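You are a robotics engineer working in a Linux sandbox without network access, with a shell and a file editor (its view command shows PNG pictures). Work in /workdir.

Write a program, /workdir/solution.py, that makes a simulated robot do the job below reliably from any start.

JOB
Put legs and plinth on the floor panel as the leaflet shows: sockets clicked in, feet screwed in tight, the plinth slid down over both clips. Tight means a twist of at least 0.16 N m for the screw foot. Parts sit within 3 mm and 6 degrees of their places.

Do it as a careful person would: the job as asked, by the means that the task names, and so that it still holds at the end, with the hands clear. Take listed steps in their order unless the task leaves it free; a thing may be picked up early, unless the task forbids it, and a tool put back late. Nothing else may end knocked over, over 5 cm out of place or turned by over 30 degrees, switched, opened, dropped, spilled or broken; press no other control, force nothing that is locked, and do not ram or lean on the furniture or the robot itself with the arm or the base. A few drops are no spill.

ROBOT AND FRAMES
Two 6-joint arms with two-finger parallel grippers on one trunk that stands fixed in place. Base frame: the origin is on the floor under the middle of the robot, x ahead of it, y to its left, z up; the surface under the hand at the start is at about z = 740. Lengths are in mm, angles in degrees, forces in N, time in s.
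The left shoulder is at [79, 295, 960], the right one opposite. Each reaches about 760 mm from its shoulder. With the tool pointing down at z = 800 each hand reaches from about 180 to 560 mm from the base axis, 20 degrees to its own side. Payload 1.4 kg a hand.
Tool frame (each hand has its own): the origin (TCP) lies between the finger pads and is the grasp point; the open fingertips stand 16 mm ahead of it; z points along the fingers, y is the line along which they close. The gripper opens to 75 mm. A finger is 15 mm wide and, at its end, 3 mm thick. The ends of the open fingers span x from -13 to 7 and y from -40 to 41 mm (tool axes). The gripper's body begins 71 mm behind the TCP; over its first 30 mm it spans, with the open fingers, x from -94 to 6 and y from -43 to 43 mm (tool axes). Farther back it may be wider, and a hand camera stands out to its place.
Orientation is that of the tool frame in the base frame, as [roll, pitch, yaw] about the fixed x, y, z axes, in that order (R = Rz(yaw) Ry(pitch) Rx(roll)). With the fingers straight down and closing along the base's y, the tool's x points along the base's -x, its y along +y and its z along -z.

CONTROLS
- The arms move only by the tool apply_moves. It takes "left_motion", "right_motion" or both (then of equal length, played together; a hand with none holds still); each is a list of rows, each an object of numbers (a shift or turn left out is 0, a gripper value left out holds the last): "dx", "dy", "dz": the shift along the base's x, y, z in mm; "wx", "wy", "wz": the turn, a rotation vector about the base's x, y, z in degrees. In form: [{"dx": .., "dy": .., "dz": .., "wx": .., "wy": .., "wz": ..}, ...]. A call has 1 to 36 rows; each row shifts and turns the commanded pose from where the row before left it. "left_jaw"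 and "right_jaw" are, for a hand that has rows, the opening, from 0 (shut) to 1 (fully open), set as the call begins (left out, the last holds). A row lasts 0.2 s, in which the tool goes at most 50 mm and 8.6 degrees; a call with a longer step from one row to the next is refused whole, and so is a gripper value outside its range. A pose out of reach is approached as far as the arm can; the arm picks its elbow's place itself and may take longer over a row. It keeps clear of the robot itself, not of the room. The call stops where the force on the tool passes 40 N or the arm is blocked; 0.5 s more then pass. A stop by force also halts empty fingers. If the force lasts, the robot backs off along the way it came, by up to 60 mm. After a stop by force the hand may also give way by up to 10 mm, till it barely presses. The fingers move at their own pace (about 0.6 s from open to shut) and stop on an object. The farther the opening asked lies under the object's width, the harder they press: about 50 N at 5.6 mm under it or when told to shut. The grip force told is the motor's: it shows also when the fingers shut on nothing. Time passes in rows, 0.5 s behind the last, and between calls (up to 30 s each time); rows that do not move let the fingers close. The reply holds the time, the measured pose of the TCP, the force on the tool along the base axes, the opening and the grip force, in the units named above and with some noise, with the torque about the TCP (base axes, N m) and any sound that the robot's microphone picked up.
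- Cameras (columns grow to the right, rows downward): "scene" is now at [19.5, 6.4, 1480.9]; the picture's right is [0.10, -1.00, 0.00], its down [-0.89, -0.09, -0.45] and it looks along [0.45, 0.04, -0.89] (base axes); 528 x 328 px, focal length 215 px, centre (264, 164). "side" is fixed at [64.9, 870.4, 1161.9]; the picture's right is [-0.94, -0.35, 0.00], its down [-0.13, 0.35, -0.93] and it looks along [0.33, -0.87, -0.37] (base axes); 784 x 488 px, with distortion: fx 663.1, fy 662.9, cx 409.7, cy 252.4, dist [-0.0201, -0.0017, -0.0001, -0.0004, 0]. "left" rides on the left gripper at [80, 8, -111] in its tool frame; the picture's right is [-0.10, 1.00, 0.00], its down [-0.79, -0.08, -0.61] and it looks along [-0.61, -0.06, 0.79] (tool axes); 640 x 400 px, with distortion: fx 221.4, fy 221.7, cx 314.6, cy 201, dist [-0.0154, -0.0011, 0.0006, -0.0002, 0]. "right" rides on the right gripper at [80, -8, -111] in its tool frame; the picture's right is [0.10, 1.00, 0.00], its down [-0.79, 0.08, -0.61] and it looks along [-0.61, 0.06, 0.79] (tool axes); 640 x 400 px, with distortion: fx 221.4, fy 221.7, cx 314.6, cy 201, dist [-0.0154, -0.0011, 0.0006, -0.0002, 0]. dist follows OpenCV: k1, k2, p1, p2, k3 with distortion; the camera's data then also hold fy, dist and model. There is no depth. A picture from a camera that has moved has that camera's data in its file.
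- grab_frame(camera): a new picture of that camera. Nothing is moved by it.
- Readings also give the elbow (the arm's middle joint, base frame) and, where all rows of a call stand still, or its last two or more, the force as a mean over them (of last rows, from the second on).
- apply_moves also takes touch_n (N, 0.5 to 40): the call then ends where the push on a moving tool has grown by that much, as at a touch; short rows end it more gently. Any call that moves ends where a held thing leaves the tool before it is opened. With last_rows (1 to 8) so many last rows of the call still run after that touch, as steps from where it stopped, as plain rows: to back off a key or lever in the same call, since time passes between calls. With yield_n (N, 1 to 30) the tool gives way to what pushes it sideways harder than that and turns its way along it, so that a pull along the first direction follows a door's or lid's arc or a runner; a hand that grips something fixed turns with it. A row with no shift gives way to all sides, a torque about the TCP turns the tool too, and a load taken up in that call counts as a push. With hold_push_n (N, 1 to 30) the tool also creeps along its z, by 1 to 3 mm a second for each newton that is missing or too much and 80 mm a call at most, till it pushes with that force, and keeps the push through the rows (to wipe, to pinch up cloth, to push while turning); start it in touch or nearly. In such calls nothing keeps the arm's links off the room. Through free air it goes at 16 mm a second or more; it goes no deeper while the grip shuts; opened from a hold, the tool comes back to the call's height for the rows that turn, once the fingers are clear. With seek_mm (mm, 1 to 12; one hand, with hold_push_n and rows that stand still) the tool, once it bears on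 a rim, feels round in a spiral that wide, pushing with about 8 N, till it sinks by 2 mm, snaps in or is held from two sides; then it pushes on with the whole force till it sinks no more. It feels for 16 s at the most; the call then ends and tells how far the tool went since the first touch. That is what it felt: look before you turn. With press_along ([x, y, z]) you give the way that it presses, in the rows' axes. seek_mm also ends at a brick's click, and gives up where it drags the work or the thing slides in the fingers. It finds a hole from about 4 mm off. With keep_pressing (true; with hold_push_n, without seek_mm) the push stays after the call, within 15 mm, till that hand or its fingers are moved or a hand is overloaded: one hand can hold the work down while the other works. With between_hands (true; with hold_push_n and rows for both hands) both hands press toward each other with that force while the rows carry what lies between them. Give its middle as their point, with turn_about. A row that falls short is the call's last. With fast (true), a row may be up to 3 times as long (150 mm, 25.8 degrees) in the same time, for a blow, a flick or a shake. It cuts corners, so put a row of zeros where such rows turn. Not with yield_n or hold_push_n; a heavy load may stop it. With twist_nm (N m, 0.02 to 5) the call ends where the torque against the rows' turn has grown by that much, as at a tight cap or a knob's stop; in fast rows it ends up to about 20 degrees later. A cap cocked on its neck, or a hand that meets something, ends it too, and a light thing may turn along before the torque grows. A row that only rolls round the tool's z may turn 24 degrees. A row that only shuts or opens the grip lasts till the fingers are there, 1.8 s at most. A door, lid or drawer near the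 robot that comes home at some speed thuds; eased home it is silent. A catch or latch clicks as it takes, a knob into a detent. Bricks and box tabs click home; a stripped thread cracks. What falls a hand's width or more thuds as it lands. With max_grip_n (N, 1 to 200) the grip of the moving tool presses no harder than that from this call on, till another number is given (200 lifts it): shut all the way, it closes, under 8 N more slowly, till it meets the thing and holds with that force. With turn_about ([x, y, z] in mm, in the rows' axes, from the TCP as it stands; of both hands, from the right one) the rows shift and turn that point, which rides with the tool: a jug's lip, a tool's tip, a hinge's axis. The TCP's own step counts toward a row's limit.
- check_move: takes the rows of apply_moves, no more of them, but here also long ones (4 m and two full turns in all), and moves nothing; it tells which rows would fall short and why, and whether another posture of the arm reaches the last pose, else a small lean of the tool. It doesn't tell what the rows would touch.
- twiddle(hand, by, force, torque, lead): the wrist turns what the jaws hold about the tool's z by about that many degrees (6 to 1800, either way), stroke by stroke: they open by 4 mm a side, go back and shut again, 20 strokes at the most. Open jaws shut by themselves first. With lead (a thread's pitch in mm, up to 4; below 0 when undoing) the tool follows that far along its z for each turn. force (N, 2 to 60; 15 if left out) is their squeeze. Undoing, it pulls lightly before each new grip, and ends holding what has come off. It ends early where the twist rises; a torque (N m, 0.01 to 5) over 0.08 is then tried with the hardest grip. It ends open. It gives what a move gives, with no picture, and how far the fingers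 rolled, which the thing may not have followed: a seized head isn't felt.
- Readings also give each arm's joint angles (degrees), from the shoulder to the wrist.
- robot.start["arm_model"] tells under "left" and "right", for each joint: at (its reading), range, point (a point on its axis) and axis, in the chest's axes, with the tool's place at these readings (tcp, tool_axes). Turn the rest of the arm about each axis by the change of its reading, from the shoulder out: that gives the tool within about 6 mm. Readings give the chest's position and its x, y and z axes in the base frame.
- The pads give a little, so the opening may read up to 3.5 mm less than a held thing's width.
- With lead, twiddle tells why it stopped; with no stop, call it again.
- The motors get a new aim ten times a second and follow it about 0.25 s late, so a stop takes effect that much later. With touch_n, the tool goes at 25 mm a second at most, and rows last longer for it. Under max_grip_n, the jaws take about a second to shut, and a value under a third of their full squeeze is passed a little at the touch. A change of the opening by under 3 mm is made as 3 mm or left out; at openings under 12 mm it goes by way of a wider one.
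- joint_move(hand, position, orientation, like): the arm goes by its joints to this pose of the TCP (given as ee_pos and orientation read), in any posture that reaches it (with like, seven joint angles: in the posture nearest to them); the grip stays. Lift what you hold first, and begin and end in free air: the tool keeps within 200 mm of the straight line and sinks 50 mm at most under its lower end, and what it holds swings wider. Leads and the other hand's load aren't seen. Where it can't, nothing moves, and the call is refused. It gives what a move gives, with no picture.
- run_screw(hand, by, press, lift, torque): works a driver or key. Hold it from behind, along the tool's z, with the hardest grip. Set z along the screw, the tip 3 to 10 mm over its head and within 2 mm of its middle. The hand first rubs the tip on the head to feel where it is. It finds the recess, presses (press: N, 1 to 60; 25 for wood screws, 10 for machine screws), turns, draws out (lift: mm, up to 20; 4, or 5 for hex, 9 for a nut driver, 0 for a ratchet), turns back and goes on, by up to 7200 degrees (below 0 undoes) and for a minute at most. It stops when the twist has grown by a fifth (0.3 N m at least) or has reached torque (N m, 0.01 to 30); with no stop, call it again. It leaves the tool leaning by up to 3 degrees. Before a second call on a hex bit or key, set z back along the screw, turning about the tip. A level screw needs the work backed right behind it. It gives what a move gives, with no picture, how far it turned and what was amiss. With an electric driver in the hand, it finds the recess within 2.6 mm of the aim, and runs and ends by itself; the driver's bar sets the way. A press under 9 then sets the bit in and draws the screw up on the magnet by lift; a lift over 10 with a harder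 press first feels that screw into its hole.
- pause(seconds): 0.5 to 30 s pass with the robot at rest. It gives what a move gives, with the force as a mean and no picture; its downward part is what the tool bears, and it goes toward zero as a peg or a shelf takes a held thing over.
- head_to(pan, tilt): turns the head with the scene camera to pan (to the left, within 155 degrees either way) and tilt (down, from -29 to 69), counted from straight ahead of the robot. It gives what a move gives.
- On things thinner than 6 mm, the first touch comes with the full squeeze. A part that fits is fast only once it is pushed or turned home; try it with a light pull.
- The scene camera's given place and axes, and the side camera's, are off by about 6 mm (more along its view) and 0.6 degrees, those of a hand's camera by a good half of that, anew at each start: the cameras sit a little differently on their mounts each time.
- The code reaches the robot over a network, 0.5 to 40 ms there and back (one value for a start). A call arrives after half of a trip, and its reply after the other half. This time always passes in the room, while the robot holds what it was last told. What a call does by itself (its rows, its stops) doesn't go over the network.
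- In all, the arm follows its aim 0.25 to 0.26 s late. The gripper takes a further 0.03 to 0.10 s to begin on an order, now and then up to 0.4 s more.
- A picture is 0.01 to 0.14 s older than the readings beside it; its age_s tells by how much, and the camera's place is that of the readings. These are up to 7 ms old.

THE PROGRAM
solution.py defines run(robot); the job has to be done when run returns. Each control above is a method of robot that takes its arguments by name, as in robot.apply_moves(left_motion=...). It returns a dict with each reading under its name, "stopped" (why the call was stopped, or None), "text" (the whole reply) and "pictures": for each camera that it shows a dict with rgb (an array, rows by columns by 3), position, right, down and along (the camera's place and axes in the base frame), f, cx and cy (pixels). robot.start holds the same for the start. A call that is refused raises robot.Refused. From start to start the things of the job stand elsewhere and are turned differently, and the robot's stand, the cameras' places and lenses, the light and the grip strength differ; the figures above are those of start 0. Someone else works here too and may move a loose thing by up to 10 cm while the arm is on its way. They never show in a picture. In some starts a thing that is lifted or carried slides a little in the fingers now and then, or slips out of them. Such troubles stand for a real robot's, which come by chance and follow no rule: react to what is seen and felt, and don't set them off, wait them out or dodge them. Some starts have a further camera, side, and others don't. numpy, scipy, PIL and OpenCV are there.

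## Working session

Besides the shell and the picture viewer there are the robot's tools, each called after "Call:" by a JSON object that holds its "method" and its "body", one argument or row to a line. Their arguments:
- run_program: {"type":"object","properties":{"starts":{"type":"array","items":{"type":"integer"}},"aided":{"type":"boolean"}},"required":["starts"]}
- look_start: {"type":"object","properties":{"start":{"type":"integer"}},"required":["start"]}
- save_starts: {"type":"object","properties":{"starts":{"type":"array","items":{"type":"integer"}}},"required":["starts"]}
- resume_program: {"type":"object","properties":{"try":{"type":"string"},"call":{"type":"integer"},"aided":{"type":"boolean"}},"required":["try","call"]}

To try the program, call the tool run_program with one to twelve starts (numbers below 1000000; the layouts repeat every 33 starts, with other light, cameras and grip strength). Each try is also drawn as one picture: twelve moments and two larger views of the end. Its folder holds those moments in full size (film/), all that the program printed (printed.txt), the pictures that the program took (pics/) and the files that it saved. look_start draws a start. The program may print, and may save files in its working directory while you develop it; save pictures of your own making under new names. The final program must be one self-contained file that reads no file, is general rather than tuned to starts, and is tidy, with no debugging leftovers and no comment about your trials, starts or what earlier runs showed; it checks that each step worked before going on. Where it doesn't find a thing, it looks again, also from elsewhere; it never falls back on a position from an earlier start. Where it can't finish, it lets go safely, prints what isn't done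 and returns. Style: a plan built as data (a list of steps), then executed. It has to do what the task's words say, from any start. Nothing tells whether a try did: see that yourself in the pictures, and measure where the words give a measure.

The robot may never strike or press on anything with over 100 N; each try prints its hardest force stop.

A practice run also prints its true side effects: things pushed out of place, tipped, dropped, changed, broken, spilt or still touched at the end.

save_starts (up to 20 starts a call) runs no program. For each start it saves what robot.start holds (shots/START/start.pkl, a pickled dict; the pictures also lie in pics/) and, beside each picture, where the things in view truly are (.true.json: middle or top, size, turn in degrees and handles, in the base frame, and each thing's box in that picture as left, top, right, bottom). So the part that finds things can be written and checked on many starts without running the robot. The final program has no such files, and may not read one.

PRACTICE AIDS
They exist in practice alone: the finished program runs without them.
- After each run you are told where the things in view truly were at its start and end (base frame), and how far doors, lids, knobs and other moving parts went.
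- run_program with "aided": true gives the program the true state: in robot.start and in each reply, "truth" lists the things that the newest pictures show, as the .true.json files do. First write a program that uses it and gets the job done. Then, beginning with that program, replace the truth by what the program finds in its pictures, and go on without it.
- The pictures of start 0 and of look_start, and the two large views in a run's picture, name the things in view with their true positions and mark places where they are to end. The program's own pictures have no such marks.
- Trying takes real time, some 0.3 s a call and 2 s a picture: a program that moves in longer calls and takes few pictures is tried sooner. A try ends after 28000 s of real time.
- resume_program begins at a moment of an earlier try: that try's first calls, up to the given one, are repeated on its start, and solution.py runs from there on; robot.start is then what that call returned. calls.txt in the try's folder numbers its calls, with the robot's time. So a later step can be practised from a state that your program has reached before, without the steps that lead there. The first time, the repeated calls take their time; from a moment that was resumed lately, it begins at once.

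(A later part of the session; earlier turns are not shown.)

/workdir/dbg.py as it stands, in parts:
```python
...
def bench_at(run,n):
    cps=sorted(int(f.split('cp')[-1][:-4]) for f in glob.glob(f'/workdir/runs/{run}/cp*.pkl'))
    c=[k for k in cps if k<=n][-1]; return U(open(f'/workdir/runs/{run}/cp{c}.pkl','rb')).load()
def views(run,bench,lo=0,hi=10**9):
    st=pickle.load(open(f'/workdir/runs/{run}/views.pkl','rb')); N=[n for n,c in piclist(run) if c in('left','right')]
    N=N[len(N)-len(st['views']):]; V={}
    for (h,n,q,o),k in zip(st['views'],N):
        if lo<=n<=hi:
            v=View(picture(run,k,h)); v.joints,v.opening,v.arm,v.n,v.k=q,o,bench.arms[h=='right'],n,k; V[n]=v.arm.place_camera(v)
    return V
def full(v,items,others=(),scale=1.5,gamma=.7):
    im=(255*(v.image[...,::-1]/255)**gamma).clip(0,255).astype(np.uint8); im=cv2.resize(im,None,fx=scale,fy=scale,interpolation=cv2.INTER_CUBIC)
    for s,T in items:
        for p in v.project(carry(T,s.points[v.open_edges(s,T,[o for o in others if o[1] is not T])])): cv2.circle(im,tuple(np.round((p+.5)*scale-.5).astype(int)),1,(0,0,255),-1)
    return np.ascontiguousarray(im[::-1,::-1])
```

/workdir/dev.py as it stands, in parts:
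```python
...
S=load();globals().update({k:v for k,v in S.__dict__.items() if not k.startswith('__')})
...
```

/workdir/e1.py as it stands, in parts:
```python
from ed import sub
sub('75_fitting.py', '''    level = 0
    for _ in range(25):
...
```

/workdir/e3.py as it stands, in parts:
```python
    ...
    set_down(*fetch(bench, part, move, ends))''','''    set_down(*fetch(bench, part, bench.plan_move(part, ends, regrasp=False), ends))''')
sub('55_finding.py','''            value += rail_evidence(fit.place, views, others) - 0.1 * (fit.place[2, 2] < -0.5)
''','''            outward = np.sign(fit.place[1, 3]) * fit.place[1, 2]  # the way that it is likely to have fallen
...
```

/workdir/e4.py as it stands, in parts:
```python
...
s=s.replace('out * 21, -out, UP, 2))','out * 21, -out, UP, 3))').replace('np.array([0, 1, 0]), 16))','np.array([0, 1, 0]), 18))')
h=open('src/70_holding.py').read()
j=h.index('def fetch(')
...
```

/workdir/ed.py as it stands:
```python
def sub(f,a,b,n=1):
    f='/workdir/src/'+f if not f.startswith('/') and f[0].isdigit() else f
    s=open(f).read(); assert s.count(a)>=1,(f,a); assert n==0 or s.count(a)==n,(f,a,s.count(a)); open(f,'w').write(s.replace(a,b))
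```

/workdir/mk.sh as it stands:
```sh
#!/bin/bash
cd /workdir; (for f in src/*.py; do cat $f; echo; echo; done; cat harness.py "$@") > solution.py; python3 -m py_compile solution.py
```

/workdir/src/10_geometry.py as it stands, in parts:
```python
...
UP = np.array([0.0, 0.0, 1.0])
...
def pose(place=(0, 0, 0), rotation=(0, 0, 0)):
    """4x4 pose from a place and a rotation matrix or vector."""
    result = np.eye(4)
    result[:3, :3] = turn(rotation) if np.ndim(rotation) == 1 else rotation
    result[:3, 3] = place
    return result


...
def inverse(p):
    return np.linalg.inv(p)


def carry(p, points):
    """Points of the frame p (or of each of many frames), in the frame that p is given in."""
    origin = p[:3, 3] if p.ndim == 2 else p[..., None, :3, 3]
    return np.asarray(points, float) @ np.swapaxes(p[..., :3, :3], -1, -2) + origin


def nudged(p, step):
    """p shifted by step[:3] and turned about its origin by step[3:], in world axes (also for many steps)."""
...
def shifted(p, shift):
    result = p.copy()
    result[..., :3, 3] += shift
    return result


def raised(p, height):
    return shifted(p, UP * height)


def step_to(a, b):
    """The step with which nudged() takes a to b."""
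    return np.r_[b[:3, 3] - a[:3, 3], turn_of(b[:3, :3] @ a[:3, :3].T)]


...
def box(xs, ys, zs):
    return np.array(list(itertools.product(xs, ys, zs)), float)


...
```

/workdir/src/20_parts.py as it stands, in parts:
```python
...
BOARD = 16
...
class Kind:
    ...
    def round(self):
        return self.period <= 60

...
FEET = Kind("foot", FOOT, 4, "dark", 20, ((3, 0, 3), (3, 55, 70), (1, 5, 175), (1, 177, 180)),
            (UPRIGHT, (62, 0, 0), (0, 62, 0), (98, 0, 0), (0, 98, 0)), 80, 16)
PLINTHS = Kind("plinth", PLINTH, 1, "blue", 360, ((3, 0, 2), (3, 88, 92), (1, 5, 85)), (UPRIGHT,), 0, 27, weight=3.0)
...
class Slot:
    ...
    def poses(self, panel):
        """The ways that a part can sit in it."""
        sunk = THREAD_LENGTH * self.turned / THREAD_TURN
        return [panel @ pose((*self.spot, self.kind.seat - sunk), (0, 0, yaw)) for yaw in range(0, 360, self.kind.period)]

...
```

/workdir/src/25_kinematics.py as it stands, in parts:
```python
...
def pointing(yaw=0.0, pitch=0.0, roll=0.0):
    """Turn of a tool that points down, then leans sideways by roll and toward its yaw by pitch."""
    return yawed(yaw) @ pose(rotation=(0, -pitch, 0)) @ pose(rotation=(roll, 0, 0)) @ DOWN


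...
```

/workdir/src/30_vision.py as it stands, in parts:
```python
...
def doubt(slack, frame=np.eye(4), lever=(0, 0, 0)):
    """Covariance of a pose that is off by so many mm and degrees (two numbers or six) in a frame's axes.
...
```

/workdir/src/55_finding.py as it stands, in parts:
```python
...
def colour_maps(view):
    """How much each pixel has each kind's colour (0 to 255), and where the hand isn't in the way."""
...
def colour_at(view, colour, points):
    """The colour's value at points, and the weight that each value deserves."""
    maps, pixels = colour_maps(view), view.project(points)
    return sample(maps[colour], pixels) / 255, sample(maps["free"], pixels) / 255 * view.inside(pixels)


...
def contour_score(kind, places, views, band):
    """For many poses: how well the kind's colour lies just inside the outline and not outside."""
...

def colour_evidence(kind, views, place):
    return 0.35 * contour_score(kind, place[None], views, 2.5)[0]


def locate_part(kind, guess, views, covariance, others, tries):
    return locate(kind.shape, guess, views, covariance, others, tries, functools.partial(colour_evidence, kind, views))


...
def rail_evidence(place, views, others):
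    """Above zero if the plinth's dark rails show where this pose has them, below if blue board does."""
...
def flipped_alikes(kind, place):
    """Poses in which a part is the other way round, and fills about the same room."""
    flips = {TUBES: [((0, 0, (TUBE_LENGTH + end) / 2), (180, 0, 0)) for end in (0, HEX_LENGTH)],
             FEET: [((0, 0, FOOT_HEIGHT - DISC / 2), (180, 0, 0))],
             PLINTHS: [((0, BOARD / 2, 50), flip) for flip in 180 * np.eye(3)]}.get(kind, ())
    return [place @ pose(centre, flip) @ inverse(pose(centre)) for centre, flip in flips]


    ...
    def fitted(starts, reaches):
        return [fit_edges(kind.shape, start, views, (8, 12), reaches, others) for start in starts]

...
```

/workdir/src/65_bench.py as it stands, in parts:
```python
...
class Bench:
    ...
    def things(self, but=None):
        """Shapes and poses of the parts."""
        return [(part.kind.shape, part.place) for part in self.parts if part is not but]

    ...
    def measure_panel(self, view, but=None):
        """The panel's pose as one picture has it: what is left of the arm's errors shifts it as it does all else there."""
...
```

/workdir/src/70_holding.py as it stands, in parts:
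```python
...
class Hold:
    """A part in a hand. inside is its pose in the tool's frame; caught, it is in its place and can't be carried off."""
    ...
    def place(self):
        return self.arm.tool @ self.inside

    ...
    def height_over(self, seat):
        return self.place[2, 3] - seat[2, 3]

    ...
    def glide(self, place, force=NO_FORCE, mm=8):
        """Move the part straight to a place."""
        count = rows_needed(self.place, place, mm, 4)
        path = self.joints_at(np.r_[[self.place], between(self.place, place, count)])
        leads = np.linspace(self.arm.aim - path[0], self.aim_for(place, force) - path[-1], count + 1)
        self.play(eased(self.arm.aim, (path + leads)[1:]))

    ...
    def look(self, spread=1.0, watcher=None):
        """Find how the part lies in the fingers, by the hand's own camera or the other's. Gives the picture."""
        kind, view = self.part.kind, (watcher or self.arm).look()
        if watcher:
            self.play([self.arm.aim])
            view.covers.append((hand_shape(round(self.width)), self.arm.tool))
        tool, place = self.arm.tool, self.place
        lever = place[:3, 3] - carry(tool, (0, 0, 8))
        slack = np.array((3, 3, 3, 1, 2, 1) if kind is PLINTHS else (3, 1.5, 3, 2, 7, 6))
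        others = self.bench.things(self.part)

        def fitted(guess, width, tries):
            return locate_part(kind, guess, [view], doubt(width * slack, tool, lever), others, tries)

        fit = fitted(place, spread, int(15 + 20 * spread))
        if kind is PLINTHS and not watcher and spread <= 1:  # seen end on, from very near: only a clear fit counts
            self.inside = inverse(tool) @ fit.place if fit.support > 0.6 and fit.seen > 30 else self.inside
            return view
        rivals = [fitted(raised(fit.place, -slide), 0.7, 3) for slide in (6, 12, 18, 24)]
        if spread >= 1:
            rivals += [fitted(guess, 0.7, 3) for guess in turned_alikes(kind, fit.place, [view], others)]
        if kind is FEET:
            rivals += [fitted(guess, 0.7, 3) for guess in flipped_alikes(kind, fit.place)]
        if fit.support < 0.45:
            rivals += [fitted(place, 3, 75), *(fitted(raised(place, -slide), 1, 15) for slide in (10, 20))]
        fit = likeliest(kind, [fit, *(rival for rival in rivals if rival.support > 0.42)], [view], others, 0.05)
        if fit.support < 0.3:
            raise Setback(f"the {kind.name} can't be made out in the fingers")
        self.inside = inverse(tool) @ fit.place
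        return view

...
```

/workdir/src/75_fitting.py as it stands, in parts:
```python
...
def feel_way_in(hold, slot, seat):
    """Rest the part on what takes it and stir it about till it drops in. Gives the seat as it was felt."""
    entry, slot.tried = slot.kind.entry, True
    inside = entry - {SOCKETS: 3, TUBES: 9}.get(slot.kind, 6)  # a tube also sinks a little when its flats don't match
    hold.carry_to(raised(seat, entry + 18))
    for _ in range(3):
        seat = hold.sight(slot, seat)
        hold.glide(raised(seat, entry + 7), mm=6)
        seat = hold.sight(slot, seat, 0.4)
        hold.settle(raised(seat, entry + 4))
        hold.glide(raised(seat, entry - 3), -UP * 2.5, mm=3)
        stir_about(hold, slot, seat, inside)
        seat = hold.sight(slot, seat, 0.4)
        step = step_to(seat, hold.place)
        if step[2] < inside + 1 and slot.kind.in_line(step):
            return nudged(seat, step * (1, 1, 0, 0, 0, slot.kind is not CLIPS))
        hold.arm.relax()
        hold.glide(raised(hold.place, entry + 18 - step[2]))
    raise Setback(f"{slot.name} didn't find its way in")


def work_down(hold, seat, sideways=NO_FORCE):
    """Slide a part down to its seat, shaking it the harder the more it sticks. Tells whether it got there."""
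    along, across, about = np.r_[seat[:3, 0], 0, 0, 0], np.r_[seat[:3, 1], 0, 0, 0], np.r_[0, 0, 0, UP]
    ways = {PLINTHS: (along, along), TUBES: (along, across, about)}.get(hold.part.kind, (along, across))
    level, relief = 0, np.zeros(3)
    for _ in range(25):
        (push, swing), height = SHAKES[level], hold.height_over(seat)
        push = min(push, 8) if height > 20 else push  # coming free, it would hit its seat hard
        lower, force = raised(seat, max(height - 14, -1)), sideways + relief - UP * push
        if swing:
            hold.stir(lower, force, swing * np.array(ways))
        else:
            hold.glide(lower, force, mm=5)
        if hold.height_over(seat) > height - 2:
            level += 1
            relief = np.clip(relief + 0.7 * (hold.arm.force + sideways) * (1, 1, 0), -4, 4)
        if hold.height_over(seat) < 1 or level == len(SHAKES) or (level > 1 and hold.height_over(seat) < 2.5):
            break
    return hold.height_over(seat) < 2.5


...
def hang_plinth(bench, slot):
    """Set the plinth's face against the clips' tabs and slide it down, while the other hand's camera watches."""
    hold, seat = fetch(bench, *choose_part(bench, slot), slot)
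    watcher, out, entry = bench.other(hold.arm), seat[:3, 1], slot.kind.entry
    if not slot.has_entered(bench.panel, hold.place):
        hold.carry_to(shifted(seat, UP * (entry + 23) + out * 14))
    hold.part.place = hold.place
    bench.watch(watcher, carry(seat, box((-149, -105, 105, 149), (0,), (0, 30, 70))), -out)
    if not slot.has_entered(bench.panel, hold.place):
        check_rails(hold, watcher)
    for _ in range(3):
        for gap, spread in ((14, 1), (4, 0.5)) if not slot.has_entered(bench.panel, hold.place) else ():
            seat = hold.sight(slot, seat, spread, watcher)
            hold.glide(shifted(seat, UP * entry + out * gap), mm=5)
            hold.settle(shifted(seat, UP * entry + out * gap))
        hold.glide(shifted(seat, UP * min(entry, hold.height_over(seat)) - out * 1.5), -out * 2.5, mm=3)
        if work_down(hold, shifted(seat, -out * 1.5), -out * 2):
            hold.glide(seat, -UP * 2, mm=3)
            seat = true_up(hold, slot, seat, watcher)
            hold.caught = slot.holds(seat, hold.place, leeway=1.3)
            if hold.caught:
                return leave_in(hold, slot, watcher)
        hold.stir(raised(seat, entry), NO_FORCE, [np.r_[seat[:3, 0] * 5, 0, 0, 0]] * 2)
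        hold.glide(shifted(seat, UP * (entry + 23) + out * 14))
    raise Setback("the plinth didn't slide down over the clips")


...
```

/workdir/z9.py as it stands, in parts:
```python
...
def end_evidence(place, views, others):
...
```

```bash
cd /workdir && cat > e2.py <<'EOF'
from ed import sub
sub('55_finding.py', '''def colour_evidence(kind, views, place):
    return 0.35 * contour_score(kind, place[None], views, 2.5)[0]
''', '''def end_evidence(place, views):
    """Above zero if the plinth's blue ends where this pose has its ends."""
    marks = carry(place, box((-152, -146, 146, 152), (0, BOARD), range(10, 91, 10))).reshape(4, 2, -1, 3)
    total, weight = 0.0, 4.0
    for view in views:
        blue, free = (values.min(1) for values in colour_at(view, "blue", marks))
        free = np.minimum(free[[0, 3]], free[[1, 2]])
        total, weight = total + (free * (blue[[1, 2]] - blue[[0, 3]])).sum(), weight + free.sum()
    return total / weight


def colour_evidence(kind, views, place):
    ends = end_evidence(place, views) if kind is PLINTHS else 0
    return 0.35 * contour_score(kind, place[None], views, 2.5)[0] + 0.25 * ends
''')
sub('70_holding.py', '''        slack = np.array((3, 3, 3, 1, 2, 1) if kind is PLINTHS else (3, 1.5, 3, 2, 7, 6))
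''', '''        slack = np.array((3, 3, 3, 1, 2, 1) if kind is PLINTHS else (3, 1.5, 3, 2, 7, 6)) + bool(watcher) * 0.8
''')
sub('70_holding.py', '''        if kind is FEET:
            rivals += [fitted(guess, 0.7, 3) for guess in flipped_alikes(kind, fit.place)]
''', '''        if kind is FEET:
            rivals += [fitted(guess, 0.7, 3) for guess in flipped_alikes(kind, fit.place)]
        if kind is PLINTHS:
            rivals += [fitted(fit.place @ pose((slide, 0, 0)), spread, 8) for slide in (-12, -6, 6, 12)]
''')
sub('75_fitting.py', '''        push = min(push, 8) if height > 20 else push  # coming free, it would hit its seat hard
''', '''        if height > 20 or hold.part.kind is PLINTHS:  # it would hit its seat hard, or slide in the fingers
            push = min(push, 8)
''')
sub('75_fitting.py', '''    for _ in range(3):
        for gap, spread in''', '''    for aside in (0, 4, -4):
        for gap, spread in''')
sub('75_fitting.py', '''        hold.glide(shifted(seat, UP * min(entry, hold.height_over(seat)) - out * 1.5), -out * 2.5, mm=3)
        if work_down(hold, shifted(seat, -out * 1.5), -out * 2):
''', '''        against = seat @ pose((aside, -1.5, 0))
        hold.glide(raised(against, min(entry, hold.height_over(seat))), -out * 2.5, mm=3)
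        if work_down(hold, against, -out * 2):
''')
EOF
python3 e2.py && ./mk.sh && cat > z10.py <<'EOF'
from dbg import *
run='054_start28'
b=bench_at(run,454); V=views(run,b,495,640)
part=[p for p in b.loose if p.kind is S.PLINTHS][0]; oth=b.things(part)
class A: pass
for k,e in ((496,[20.4,-0.2,49.4,0.3,1,0.3]),(503,[15.1,0.6,27.3,-0.1,-0.4,0.2]),(520,[14,0.6,27.2,0.1,-0.4,0]),(622,[13.2,5.2,40.8,2.3,.7,.7]),(626,[12.6,-1,25.7,-0.2,0.1,-0.5])):
    v=V[k]; seat=b.plinth_slot.poses(b.measure_panel(v,part))[0]; T=S.nudged(seat,np.array(e))
    h=S.Hold.__new__(S.Hold); h.bench,h.part,h.width=b,part,16; h.arm=A(); g=S.pose((0,8,80))@S.pointing(0,30)
    h.arm.tool=T@g; h.arm.aim=0; h.inside=S.inverse(g); h.play=lambda *a:None; w=A(); w.look=lambda:v
    for sp in (1,1,0.5):
        t=time.time(); h.look(sp,w); print(k,S.step_to(seat,h.place).round(1),round(S.end_evidence(h.place,[v]),2),round(time.time()-t,1))
EOF
python3 z10.py
```

```text
496 [19.6  0.4 49.7  0.3  1.9  0.3] 0.27 1.2
496 [19.3  0.5 49.8  0.2  2.5  0.2] 0.28 1.1
496 [19.2  0.4 49.8  0.2  2.6  0.2] 0.27 1.0
503 [12.5  5.7 28.3 -0.2 -4.1 -0. ] 0.26 0.9
503 [12.4  5.6 28.4 -0.2 -4.6 -0.2] 0.21 1.0
503 [12.4  5.6 28.4 -0.2 -4.7 -0.2] 0.21 1.1
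520 [11.5  5.3 28.2 -0.1 -4.3 -0.5] 0.24 1.0
520 [11.2  5.2 28.4 -0.1 -4.8 -0.7] 0.2 1.1
520 [11.2  5.2 28.4 -0.1 -4.8 -0.7] 0.2 1.1
622 [13.4  5.1 40.8  2.3  0.5  0.8] 0.48 1.1
622 [13.5  5.1 40.7  2.3  0.5  0.8] 0.48 1.2
622 [13.5  5.1 40.7  2.3  0.5  0.8] 0.48 1.1
626 [12.5 -0.8 25.6 -0.2  0.1 -0.9] 0.3 1.1
626 [12.4 -0.7 25.7 -0.3  0.1 -1. ] 0.3 1.1
626 [12.2 -0.8 25.8 -0.3  0.2 -1. ] 0.3 1.1
```

```bash
cd /workdir && cat >> z10.py <<'EOF'
v=V[503]; seat=b.plinth_slot.poses(b.measure_panel(v,part))[0]; T=S.nudged(seat,np.array([12.4,5.6,28.4,-0.2,-4.6,-0.2]))
marks = S.carry(T, S.box((-152, -146, 146, 152), (0, S.BOARD), range(10, 91, 10))).reshape(4, 2, -1, 3)
bl,fr=S.colour_at(v,'blue',marks); print(bl.round(1).reshape(8,-1)); print(fr.min())
v=V[496]; seat=b.plinth_slot.poses(b.measure_panel(v,part))[0]
for e in ([19.2,0.4,49.8,0.2,2.6,0.2],[17.4,5.6,50.4,0.3,-3.6,-0.2]):
    T=S.nudged(seat,np.array(e)); f=S.locate_part(S.PLINTHS,T,[v],S.doubt((2,2,2,1,1,1),T),oth,8); print(S.step_to(seat,f.place).round(1),f.support,f.seen,S.end_evidence(f.place,[v]),S.contour_score(S.PLINTHS,f.place[None],[v],2.5),S.rail_evidence(f.place,[v],oth))
m=S.colour_maps(v)['blue']; cv2.imwrite('/tmp/a.png',np.concatenate([cv2.resize(m[::-1,::-1],None,fx=2,fy=2)[330:720,:,None].repeat(3,2),full(v,[(S.PLINTH,f.place)],oth,scale=2)[330:720]]))
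EOF
python3 z10.py | tail -12
```

```text
626 [12.2 -0.8 25.8 -0.3  0.2 -1. ] 0.3 1.1
[[0.  0.  0.  0.  0.  0.  0.  0.  0. ]
 [0.3 0.5 0.3 0.6 0.8 0.8 0.7 1.  1. ]
 [0.  0.  0.1 0.  0.1 0.4 0.3 0.8 0.7]
 [0.  0.  0.  0.  0.8 0.8 0.6 0.8 0.9]
 [0.  0.  0.  0.1 0.  0.3 0.5 0.9 0.7]
 [0.  0.  0.  0.2 0.7 1.  1.  1.  1. ]
 [0.  0.  0.  0.  0.  0.  0.  0.  0. ]
 [0.  0.  0.1 0.2 0.4 0.9 1.  1.  1. ]]
1.0
[18.7  1.8 50.   0.2  2.8  0.2] 0.50103879376328 265.6539275029635 0.33832442067736185 [0.23] 0.4812418409077134
[17.1  4.3 50.7  0.2 -3.2 -0.2] 0.5099011148404099 266.64793007646 0.4520499108734403 [0.1] 0.5716616311223431
```

View /tmp/a.png

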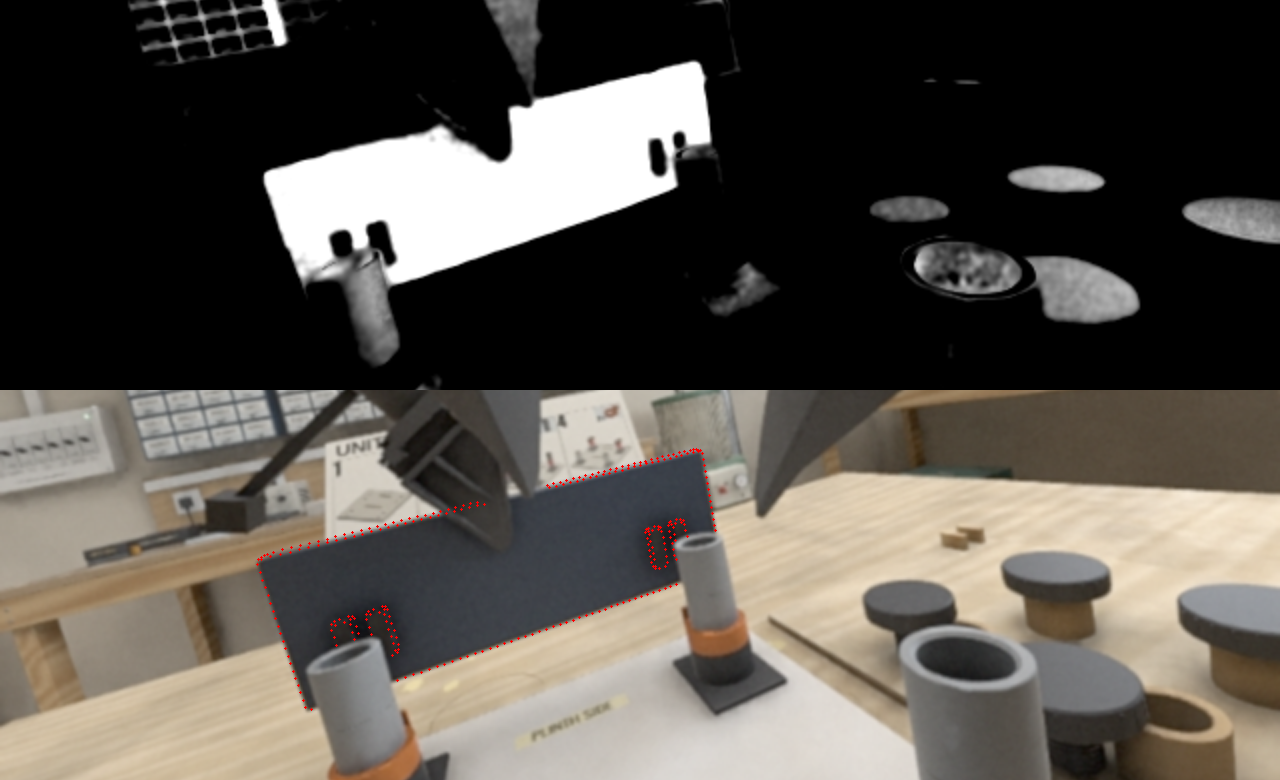

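```bash
cd /workdir && python3 - <<'EOF'
from ed import sub
sub('55_finding.py','(-152, -146, 146, 152)','(-151, -143, 143, 151)')
sub('55_finding.py','''    ends = end_evidence(place, views) if kind is PLINTHS else 0
    return 0.35 * contour_score(kind, place[None], views, 2.5)[0] + 0.25 * ends
''','''    if kind is PLINTHS:
        return 0.25 * (contour_score(kind, place[None], views, 5)[0] + end_evidence(place, views))
    return 0.35 * contour_score(kind, place[None], views, 2.5)[0]
''')
EOF
python3 z10.py | head -15; sed -i 's/(.old.,(3,3,3,1,1,2),0),(.new.,(4,4,4,2,2,1.5),0.15),(.new2.,(4,4,4,2,2,1.5),0.3)/("new",(3.8,3.8,3.8,1.8,2.8,1.8),0),/' z9.py; python3 z9.py
```

```text
496 [16.   4.1 51.   0.1 -1.3  0. ] 0.6 1.1
496 [16.3  4.2 51.   0.1 -2.4 -0.2] 0.6 1.1
496 [16.4  4.3 51.   0.1 -2.5 -0.2] 0.6 1.1
503 [12.5  5.7 28.3 -0.2 -4.1 -0. ] 0.37 1.0
503 [12.4  5.6 28.4 -0.2 -4.6 -0.2] 0.37 1.1
503 [12.4  5.6 28.4 -0.2 -4.7 -0.2] 0.37 1.0
520 [11.5  5.3 28.2 -0.1 -4.3 -0.5] 0.36 1.0
520 [11.2  5.2 28.4 -0.1 -4.8 -0.7] 0.36 1.1
520 [11.2  5.2 28.4 -0.1 -4.8 -0.7] 0.36 1.1
622 [13.4  5.1 40.8  2.3  0.5  0.8] 0.55 1.1
622 [13.4  5.1 40.8  2.3  0.5  0.8] 0.55 1.1
622 [13.5  5.1 40.7  2.3  0.5  0.8] 0.55 1.0
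626 [11.4 -0.8 26.3 -0.5  1.  -1.2] 0.39 1.0
626 [11.3 -0.7 26.3 -0.6  1.2 -1.3] 0.39 1.1
626 [11.3 -0.7 26.4 -0.6  1.2 -1.3] 0.39 1.0
start12 ends 0.32 new x [ 0  0 -1  0] rx [ 0 -1 -1  1] 0.33
start14 ends 0.45 new x [0 0 0 0] rx [0 1 1 0] 0.45
start16 ends 0.53 new x [0 0 0 0] rx [ 0  1  0 -2] 0.54
start18 ends 0.56 new x [0 0 0 0] rx [-2 -2  1 -2] 0.55
start3 ends 0.70 new x [0 0 0 0] rx [-2 -1 -1  0] 0.70
start4 ends 0.54 new x [-1 -1  0 -1] rx [-1 -1  1  1] 0.54
start53 ends 0.46 new x [ 0 -1 -1 -1] rx [ 0 -1 -2  0] 0.55
start21 ends 0.40 new x [1 1 1 0] rx [1 2 1 1] 0.35
start25 ends 0.33 new x [ 1 -2  1 -2] rx [ 3  0 -2  1] 0.40
start26 ends 0.53 new x [0 0 0 0] rx [3 2 1 1] 0.46
start27 ends 0.35 new x [ 1 -1  1 -1] rx [ 0 -2  1 -1] 0.38
start29 ends 0.50 new x [0 1 0 0] rx [-1 -2  2  0] 0.53
start28 ends 0.10 new x [-5 -5  3 -5] rx [ 3  4 -8  4] 0.30
start22 ends 0.49 new x [0 0 0 0] rx [1 1 1 1] 0.47
```

```bash
cd /workdir && cat pe.py && (nohup python3 pe.py > /tmp/pe_out.txt 2>&1 &) ; cat src/78_screwing.py src/72_scooping.py
```

```text
import os; os.environ['OMP_NUM_THREADS']='1'; os.environ['OPENBLAS_NUM_THREADS']='1'
from dbg import *
import tr,multiprocessing as mp
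cv2.setNumThreads(1)
DS={int(d.split('start')[1]):d.split('/')[-1] for p in('024','025','026') for d in glob.glob(f'/workdir/runs/{p}_start*') if int(d.split('start')[1])<33}
def data(s):
    run=DS[s]; cps=sorted(int(f.split('cp')[-1][:-4]) for f in glob.glob(f'/workdir/runs/{run}/cp*.pkl'))
    b=bench_at(run,cps[1]); V=list(views(run,b,0,cps[1]).values())[:28]; b.loose=[]
    b.leaflet=find_leaflet(View(picture(run,[n for n,c in piclist(run) if c=='scene'][0],'scene')),b.panel)
    T=tr.truth(s); off=b.panel[:3,3]-[*[t for t in T if 'panel' in t['name']][0]['centre'][:2],758]
    return b,V,[t for t in T if 'panel' not in t['name']],off
def compare(s,found,T,off):
    out=[];used=set()
    for merit,fit in found:
        kind=fit.kind
        m=carry(fit.place,kind.middle)-off; c=[(np.linalg.norm(m-t['centre']),k) for k,t in enumerate(T) if t['name'].endswith(kind.name)]
        d,k=min(c); t=T[k]; tl=tilt_of(fit.place); dy=wrapped(heading(fit.place[:,0])-t['yaw']-180*(kind in(CLIPS,PLINTHS)),360 if kind in(CLIPS,PLINTHS) else 180) if not kind.round and t['tilt']<50 else 0
        if d<25: used.add(k)
        bad=d>7.5 or abs(tl-t['tilt'])>7 or abs(dy)>9
        out.append((bad,f"{'FALSE' if d>=25 else 'BAD' if bad else 'ok'} {kind.name} {m.round()} d{(m-t['centre']).round()} tilt {tl:.0f}/{t['tilt']} dy{dy:.0f} m{merit:.2f}",merit))
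    out+=[(True,f"MISSED {t['name']} {t['centre']} t{t['tilt']}",9) for k,t in enumerate(T) if k not in used]
    return out
def one(s):
    t=time.time(); b,V,T,off=data(s)
    found=find_parts(b.missing(),V,b.panel,b.leaflet,[]); o=compare(s,found,T,off)
    pickle.dump([(f.kind.name,f.place,m) for m,f in found],open(f'v/found{s}.pkl','wb'))
    return f'{s} ({time.time()-t:.0f}s) weak {np.array(sorted(m for bad,_,m in o if not bad and m<.97))}'+''.join('\n   '+x for bad,x,_ in o if bad)
if __name__=='__main__':
    for r in mp.Pool(2).imap(one,[int(a) for a in sys.argv[1:]] or sorted(DS)): print(r,flush=True)
# ---------------------------------------------------------------- screwing feet tight

LONGEST_STROKE, TURN_PER_ROW = 200, 16
FREE_TURN = THREAD_TURN - 60
LIGHT_GRIP, FIRM_GRIP = 10, 30  # N: with either, the fingers slip before the panel would turn along
SNUG, TIGHT = 0.12, 0.42  # N m
DISC_WIDTH, DISC_OPENING = 54, 66


def disc_grasps(foot, pitch, yaws):
    """Tool poses with the fingertips on the rim of the disc of a foot whose origin is at that point."""
    point = foot + UP * (FOOT_HEIGHT - DISC + 3.5)
    return np.array([tool for tool, _, _ in grasps_at(point, DISC_WIDTH, 16, yaws, (pitch,), corner=5)])


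@dataclass
class Stroke:
    """A hand's clockwise turn about a foot's axis, from the first yaw to the last."""

    arm: Arm
    pitch: float
    first: float
    last: float

    @property
    def yaw(self):
        middle = (self.first + self.last) / 2
        return middle + wrapped(heading(self.arm.tool[:, 1]) - 90 - middle)

    @property
    def gripping(self):
        return abs(self.arm.opening - DISC_WIDTH) < 5

    def aims(self, foot, end, push=0.0, sink=0.0):
        count = 1 + max(1, math.ceil(abs(end - self.yaw) / TURN_PER_ROW))
        tools = disc_grasps(foot, self.pitch, np.linspace(self.yaw, end, count))
        path = self.arm.build.joints(shifted(tools, np.linspace(0, -sink * UP, count)))
        return np.array([joints + self.arm.build.strain(joints, foot, -UP * push) for joints in path])

    def sweep(self, aims, opening, wait, **options):
        self.arm.play(np.r_[[aims[0]] * wait, eased(aims[0], aims[1:])], opening, fast=True, **options)

    def go_back(self, foot):
        self.sweep(self.aims(foot, self.first), DISC_OPENING, 2)

    def spin(self, foot, angle):
        """Turn the foot quickly by that angle, following it down its thread."""
        sink = THREAD_LENGTH * angle / THREAD_TURN
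        self.sweep(self.aims(foot, self.yaw - angle, 1.5, sink), 0, 4, max_grip_n=LIGHT_GRIP)

    def pull(self, foot):
        """Turn in small steps till the stroke ends or the twist is well over what is asked. Tells whether it is."""
        arm = self.arm
        arm.set_fingers(0, max_grip_n=FIRM_GRIP)
        for _ in range(LONGEST_STROKE // 6):
            before, after = self.aims(foot, self.yaw - (12 if arm.torque[2] < SNUG else 4))
            arm.play([arm.aim + (after - before) * share for share in (0.5, 1, 1)])
            if arm.torque[2] > TIGHT or self.yaw < self.last + 6 or not self.gripping:
                break
        return arm.torque[2] > TIGHT and self.gripping


def choose_stroke(bench, slot):
    yaws, options = np.arange(270, -271, -10), []
    foot = carry(bench.panel, (*slot.spot, FEET.seat - THREAD_LENGTH))
    obstacles = bench.obstacles(slot.part)
    for arm, pitch in itertools.product(bench.arms, range(-20, 51, 10)):
        tools = disc_grasps(foot, pitch, yaws)
        costs = reach_costs(arm, tools, Site(pose(foot), PICK_LIFT + THREAD_LENGTH))
        some = np.isfinite(costs)
        costs[some] += crowding(arm, tools[some], np.full(some.sum(), DISC_WIDTH), PICK_LIFT, obstacles)
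        for length in range(3, LONGEST_STROKE // 10 + 1):
            means = np.lib.stride_tricks.sliding_window_view(costs, length + 1).mean(1)
            first = means.argmin()
            stroke = Stroke(arm, pitch, yaws[first], yaws[first + length])
            options.append((means[first] + abs(pitch + 5) / 20 + 60 / length, stroke))
    cost, stroke = min(options, key=lambda option: option[0])
    if np.isinf(cost):
        raise Setback(f"{slot.name} can't be turned from anywhere")
    return stroke


def tighten(bench, slot):
    """Turn a foot stroke by stroke: quickly while it is sure to run free, then feeling for the twist."""
    stroke, part = choose_stroke(bench, slot), slot.part
    arm, sweep = stroke.arm, stroke.first - stroke.last
    bench.park(bench.other(arm))
    bench.go(arm, arm.build.joints(hover_of(disc_grasps(part.place[:3, 3], stroke.pitch, [stroke.first])[0], PICK_LIFT)))
    view = arm.look()
    bench.measure_panel(view)
    if not bench.confirm(part, [view]) or not slot.has_entered(bench.panel, part.place):
        bench.unseat(slot)
        raise Setback(f"{slot.name} isn't in its tube")

    def foot():
        return np.r_[part.place[:2, 3], slot.poses(bench.panel)[0][2, 3]]

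    if abs(foot()[2] - part.place[2, 3]) > 4:
        slot.turned = np.clip(slot.turned + (foot()[2] - part.place[2, 3]) * THREAD_TURN / THREAD_LENGTH, 0, THREAD_TURN)
    come_down(bench, arm, disc_grasps(foot(), stroke.pitch, [stroke.first])[0])
    arm.set_fingers(DISC_OPENING)
    for _ in range(math.ceil(1.5 * THREAD_TURN / sweep) + 2):
        angle = min(sweep, FREE_TURN - slot.turned)
        if angle > 0:
            stroke.spin(foot(), angle)
            slot.turned += angle * stroke.gripping
        if slot.turned >= FREE_TURN and stroke.yaw > stroke.last + 20:
            slot.fast = stroke.pull(foot())
        if slot.fast or not stroke.gripping:
            break
        stroke.go_back(foot())
    part.place = pose(foot())
    arm.relax()
    arm.set_fingers(FULL_OPENING)
    withdraw(arm)
    if not slot.fast:
        raise Setback(f"{slot.name} didn't get tight")
    bench.check(slot, arm)
# ---------------------------------------------------------------- scooping up what no plain grasp reaches

SCOOP_RUN, SCOOP_RISE = 12, 12  # a fingertip starts so far from the edge, and so high


@dataclass
class Scoop:
    """One fingertip slides along the table to an edge; as the fingers shut, the part swings into line with them.

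    In the part's frame: the grasp that comes of it, the point where the edge meets the table, the ways in and up."""

    grasp: np.ndarray
    width: float
    cost: float
    swing: float
    edge: np.ndarray
    way: np.ndarray
    up: np.ndarray
    depth: float
    opening: float
    bearing: float  # N on the table as it slides

    def tool(self, opening, depth):
        """The tool's pose with the lower fingertip on the table, that far past the edge."""
        side = np.cross(self.up, self.way)
        tool = pose(rotation=turn(side * self.swing) @ self.grasp[:3, :3])
        tips = (carry(tool, corners) for corners in both_fingers(FINGER_TIP[:4], opening))
        tip = min(tips, key=lambda corners: corners.mean(0) @ self.up)
        foremost = self.way * (tip @ self.way).max() + self.up * (tip @ self.up).min() + side * (tip @ side).mean()
        return shifted(tool, self.edge + self.way * depth - foremost)

    def stages(self):
        """Where the open hand starts and where it ends, both somewhat raised."""
        return [shifted(self.tool(opening_for(self.width), depth), self.up * SCOOP_RISE)
                for depth in (-SCOOP_RUN, self.depth)]


@functools.cache
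def scoops_on(kind):
    """A clip is scooped by the wall of its ring, a plinth that lies on its rails by its upper edge."""
    scoops = []
    if kind is CLIPS:
        for angle, side, lean in itertools.product(range(140, 401, 10), (90, -90), range(32, 53, 3)):
            out = turn(UP * angle)[:, 0]
            grasp = pose(out * 19 + UP * 21) @ pointing(angle + side)
            scoops.append(Scoop(grasp, 6, lean / 4, -lean, out * 21, -out, UP, 6, 26, 0))
    if kind is PLINTHS:
        for x, yaw, pitch, swing in itertools.product(range(-60, 61, 20), (0, 180), range(0, 46, 3), (30, 33)):
            grasp = pose((x, BOARD / 2, 87)) @ pointing(yaw, pitch) @ pose((0, 0, -16))
            cost = abs(x) / 10 + pitch / 10 + (swing - 30)
            scoops.append(Scoop(grasp, BOARD, cost, swing, np.array([x, -9, 100]), -UP, np.array([0, 1, 0]), 17, 30, 2.5))
    return [scoop for scoop in scoops if carry(scoop.stages[1], hand_points(round(opening_for(scoop.width)))[1])
            .dot(scoop.up).min() > scoop.edge @ scoop.up + SCOOP_RISE + 2]


def plan_scoop(bench, part, place):
    """The best scoop for a part at a place, as a move that has the scoop's start for its grasp."""
    scoops = [scoop for scoop in scoops_on(part.kind) if place[2, :3] @ scoop.up > (0.993 if part.kind is PLINTHS else 0.8)]
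    moves = []
    for arm in bench.arms if scoops else ():
        starts, ends = place @ np.swapaxes([scoop.stages for scoop in scoops], 0, 1)
        costs = np.maximum(*(reach_costs(arm, tools, Site(place)) for tools in (starts, ends)))
        costs += [scoop.cost for scoop in scoops]
        for k in np.argsort(costs)[:min(40, np.isfinite(costs).sum())]:
            tools, widths = np.array([starts[k], ends[k]]), np.full(2, scoops[k].width)
            cost = 2 * REGRASP_COST + costs[k] + crowding(arm, tools, widths, PICK_LIFT, bench.obstacles(part)).max()
            moves.append(Move(cost, arm, scoops[k].stages[0], scoops[k].width, None, False, scoops[k]))
    return min((move for move in moves if np.isfinite(move.cost)), key=lambda move: move.cost, default=None)


def lean_on_table(arm, force):
    """Let the fingertips bear on what is under them."""
    aim = arm.joints + arm.build.strain(arm.joints, carry(arm.tool, (0, 0, 16)), -UP * force)
    arm.play(eased(arm.aim, joint_path(arm, [arm.aim, aim], 6, 3)))


def scoop_up(bench, part, move):
    """Come down before a part, slide a fingertip up to it, and shut the fingers while that one stays on the table."""
    arm, scoop = move.arm, move.scoop
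    come_down(bench, arm, part.place @ move.grasp)
    start, goal = (part.place @ scoop.tool(scoop.opening, depth) for depth in (-SCOOP_RUN, scoop.depth))
    arm.line(shifted(arm.aimed, (start - arm.tool)[:3, 3]), 4, opening=scoop.opening)
    lean_on_table(arm, 3)
    lean_on_table(arm, scoop.bearing)
    for _ in range(5):
        shift = (goal - arm.tool)[:3, 3] * (1, 1, 0)
        if shift @ part.place[:3, :3] @ scoop.way < 2:
            break
        arm.line(shifted(arm.aimed, shift), 4)
    lean_on_table(arm, 4)
    arm.set_fingers(0, max_grip_n=7)
    arm.set_fingers(0, max_grip_n=200)
    arm.relax()
    bench.hold = hold = Hold(bench, part, move)
    hold.inside = inverse(scoop.grasp)
    hold.source = raised(hold.place, max(0, TABLE_Z - lowest(part.kind, hold.place)))
    return hold


def shoves_on(place):
    """For a plinth on its rails: a fingertip's way in its frame, and where that leaves the plinth.

    It is rocked back if it has tipped onto its upper edge, else swivelled by one end."""
    def turned_about(point, vector):
        return place @ pose(point, vector) @ pose(np.negative(point))

    if tilt_of(place) > 96:
        yield [(0, BOARD + 10, 10), (0, BOARD - 16, 10)], turned_about((0, -9, 51), (90 - tilt_of(place), 0, 0))
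    else:
        for angle, end in itertools.product((16, 24), (-1, 1)):
            way = [(125 * end, 2, 118), (125 * end, 2, 105 - 235 * math.sin(math.radians(angle)))]
            yield way, turned_about((-105 * end, 0, 36), (0, angle * end, 0))


def plan_shove(bench, part):
    """The arm, the tool's poses and the outcome of the shove that best lets a plinth be scooped."""
    options = []
    for way, place in shoves_on(part.place):
        scoop = plan_scoop(bench, part, place)
        room = gap_from(PLINTHS, place, bench.things(part)) > 10
        for arm, pitch in itertools.product(bench.arms, range(0, 46, 15)) if room else ():
            tools = np.array([pose(tip) @ pointing(0, pitch) @ pose((0, 0, -16)) for tip in carry(part.place, way)])
            costs = reach_costs(arm, tools, Site(place)) + crowding(arm, tools, np.zeros(2), PICK_LIFT, bench.obstacles(part))
            cost = costs.max() + np.linalg.norm(np.subtract(*way)) / 4 + (scoop.cost if scoop else 1000)
            options.append((cost, arm, tools, place))
    cost, *shove = min(options, key=lambda option: option[0], default=[np.inf])
    if np.isinf(cost):
        raise Setback("no way was found to get at the plinth")
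    return shove


def shove(bench, part):
    """Push a lying plinth with shut fingers."""
    arm, tools, _ = plan_shove(bench, part)
    bench.park(bench.other(arm))
    bench.go(arm, arm.build.joints(hover_of(tools[0], PICK_LIFT)), 0)
    if not bench.confirm(part, [arm.look()]):
        raise Setback("the plinth isn't where it was")
    mover, tools, place = plan_shove(bench, part)
    if mover is not arm or arm.distance_to(tools[0]) > 80:
        raise Setback("the plinth doesn't lie as it seemed to")
    come_down(bench, arm, tools[0])
    arm.line(shifted(arm.aimed, (tools[1] - tools[0])[:3, 3]), 5)
    arm.line(shifted(arm.aimed, 10 * unit((tools[0] - tools[1])[:3, 3])), 5)
    withdraw(arm)
    part.place = place
    if not bench.confirm(part, [arm.look()], spread=4):
        raise Setback("the plinth didn't go as it was pushed")
```

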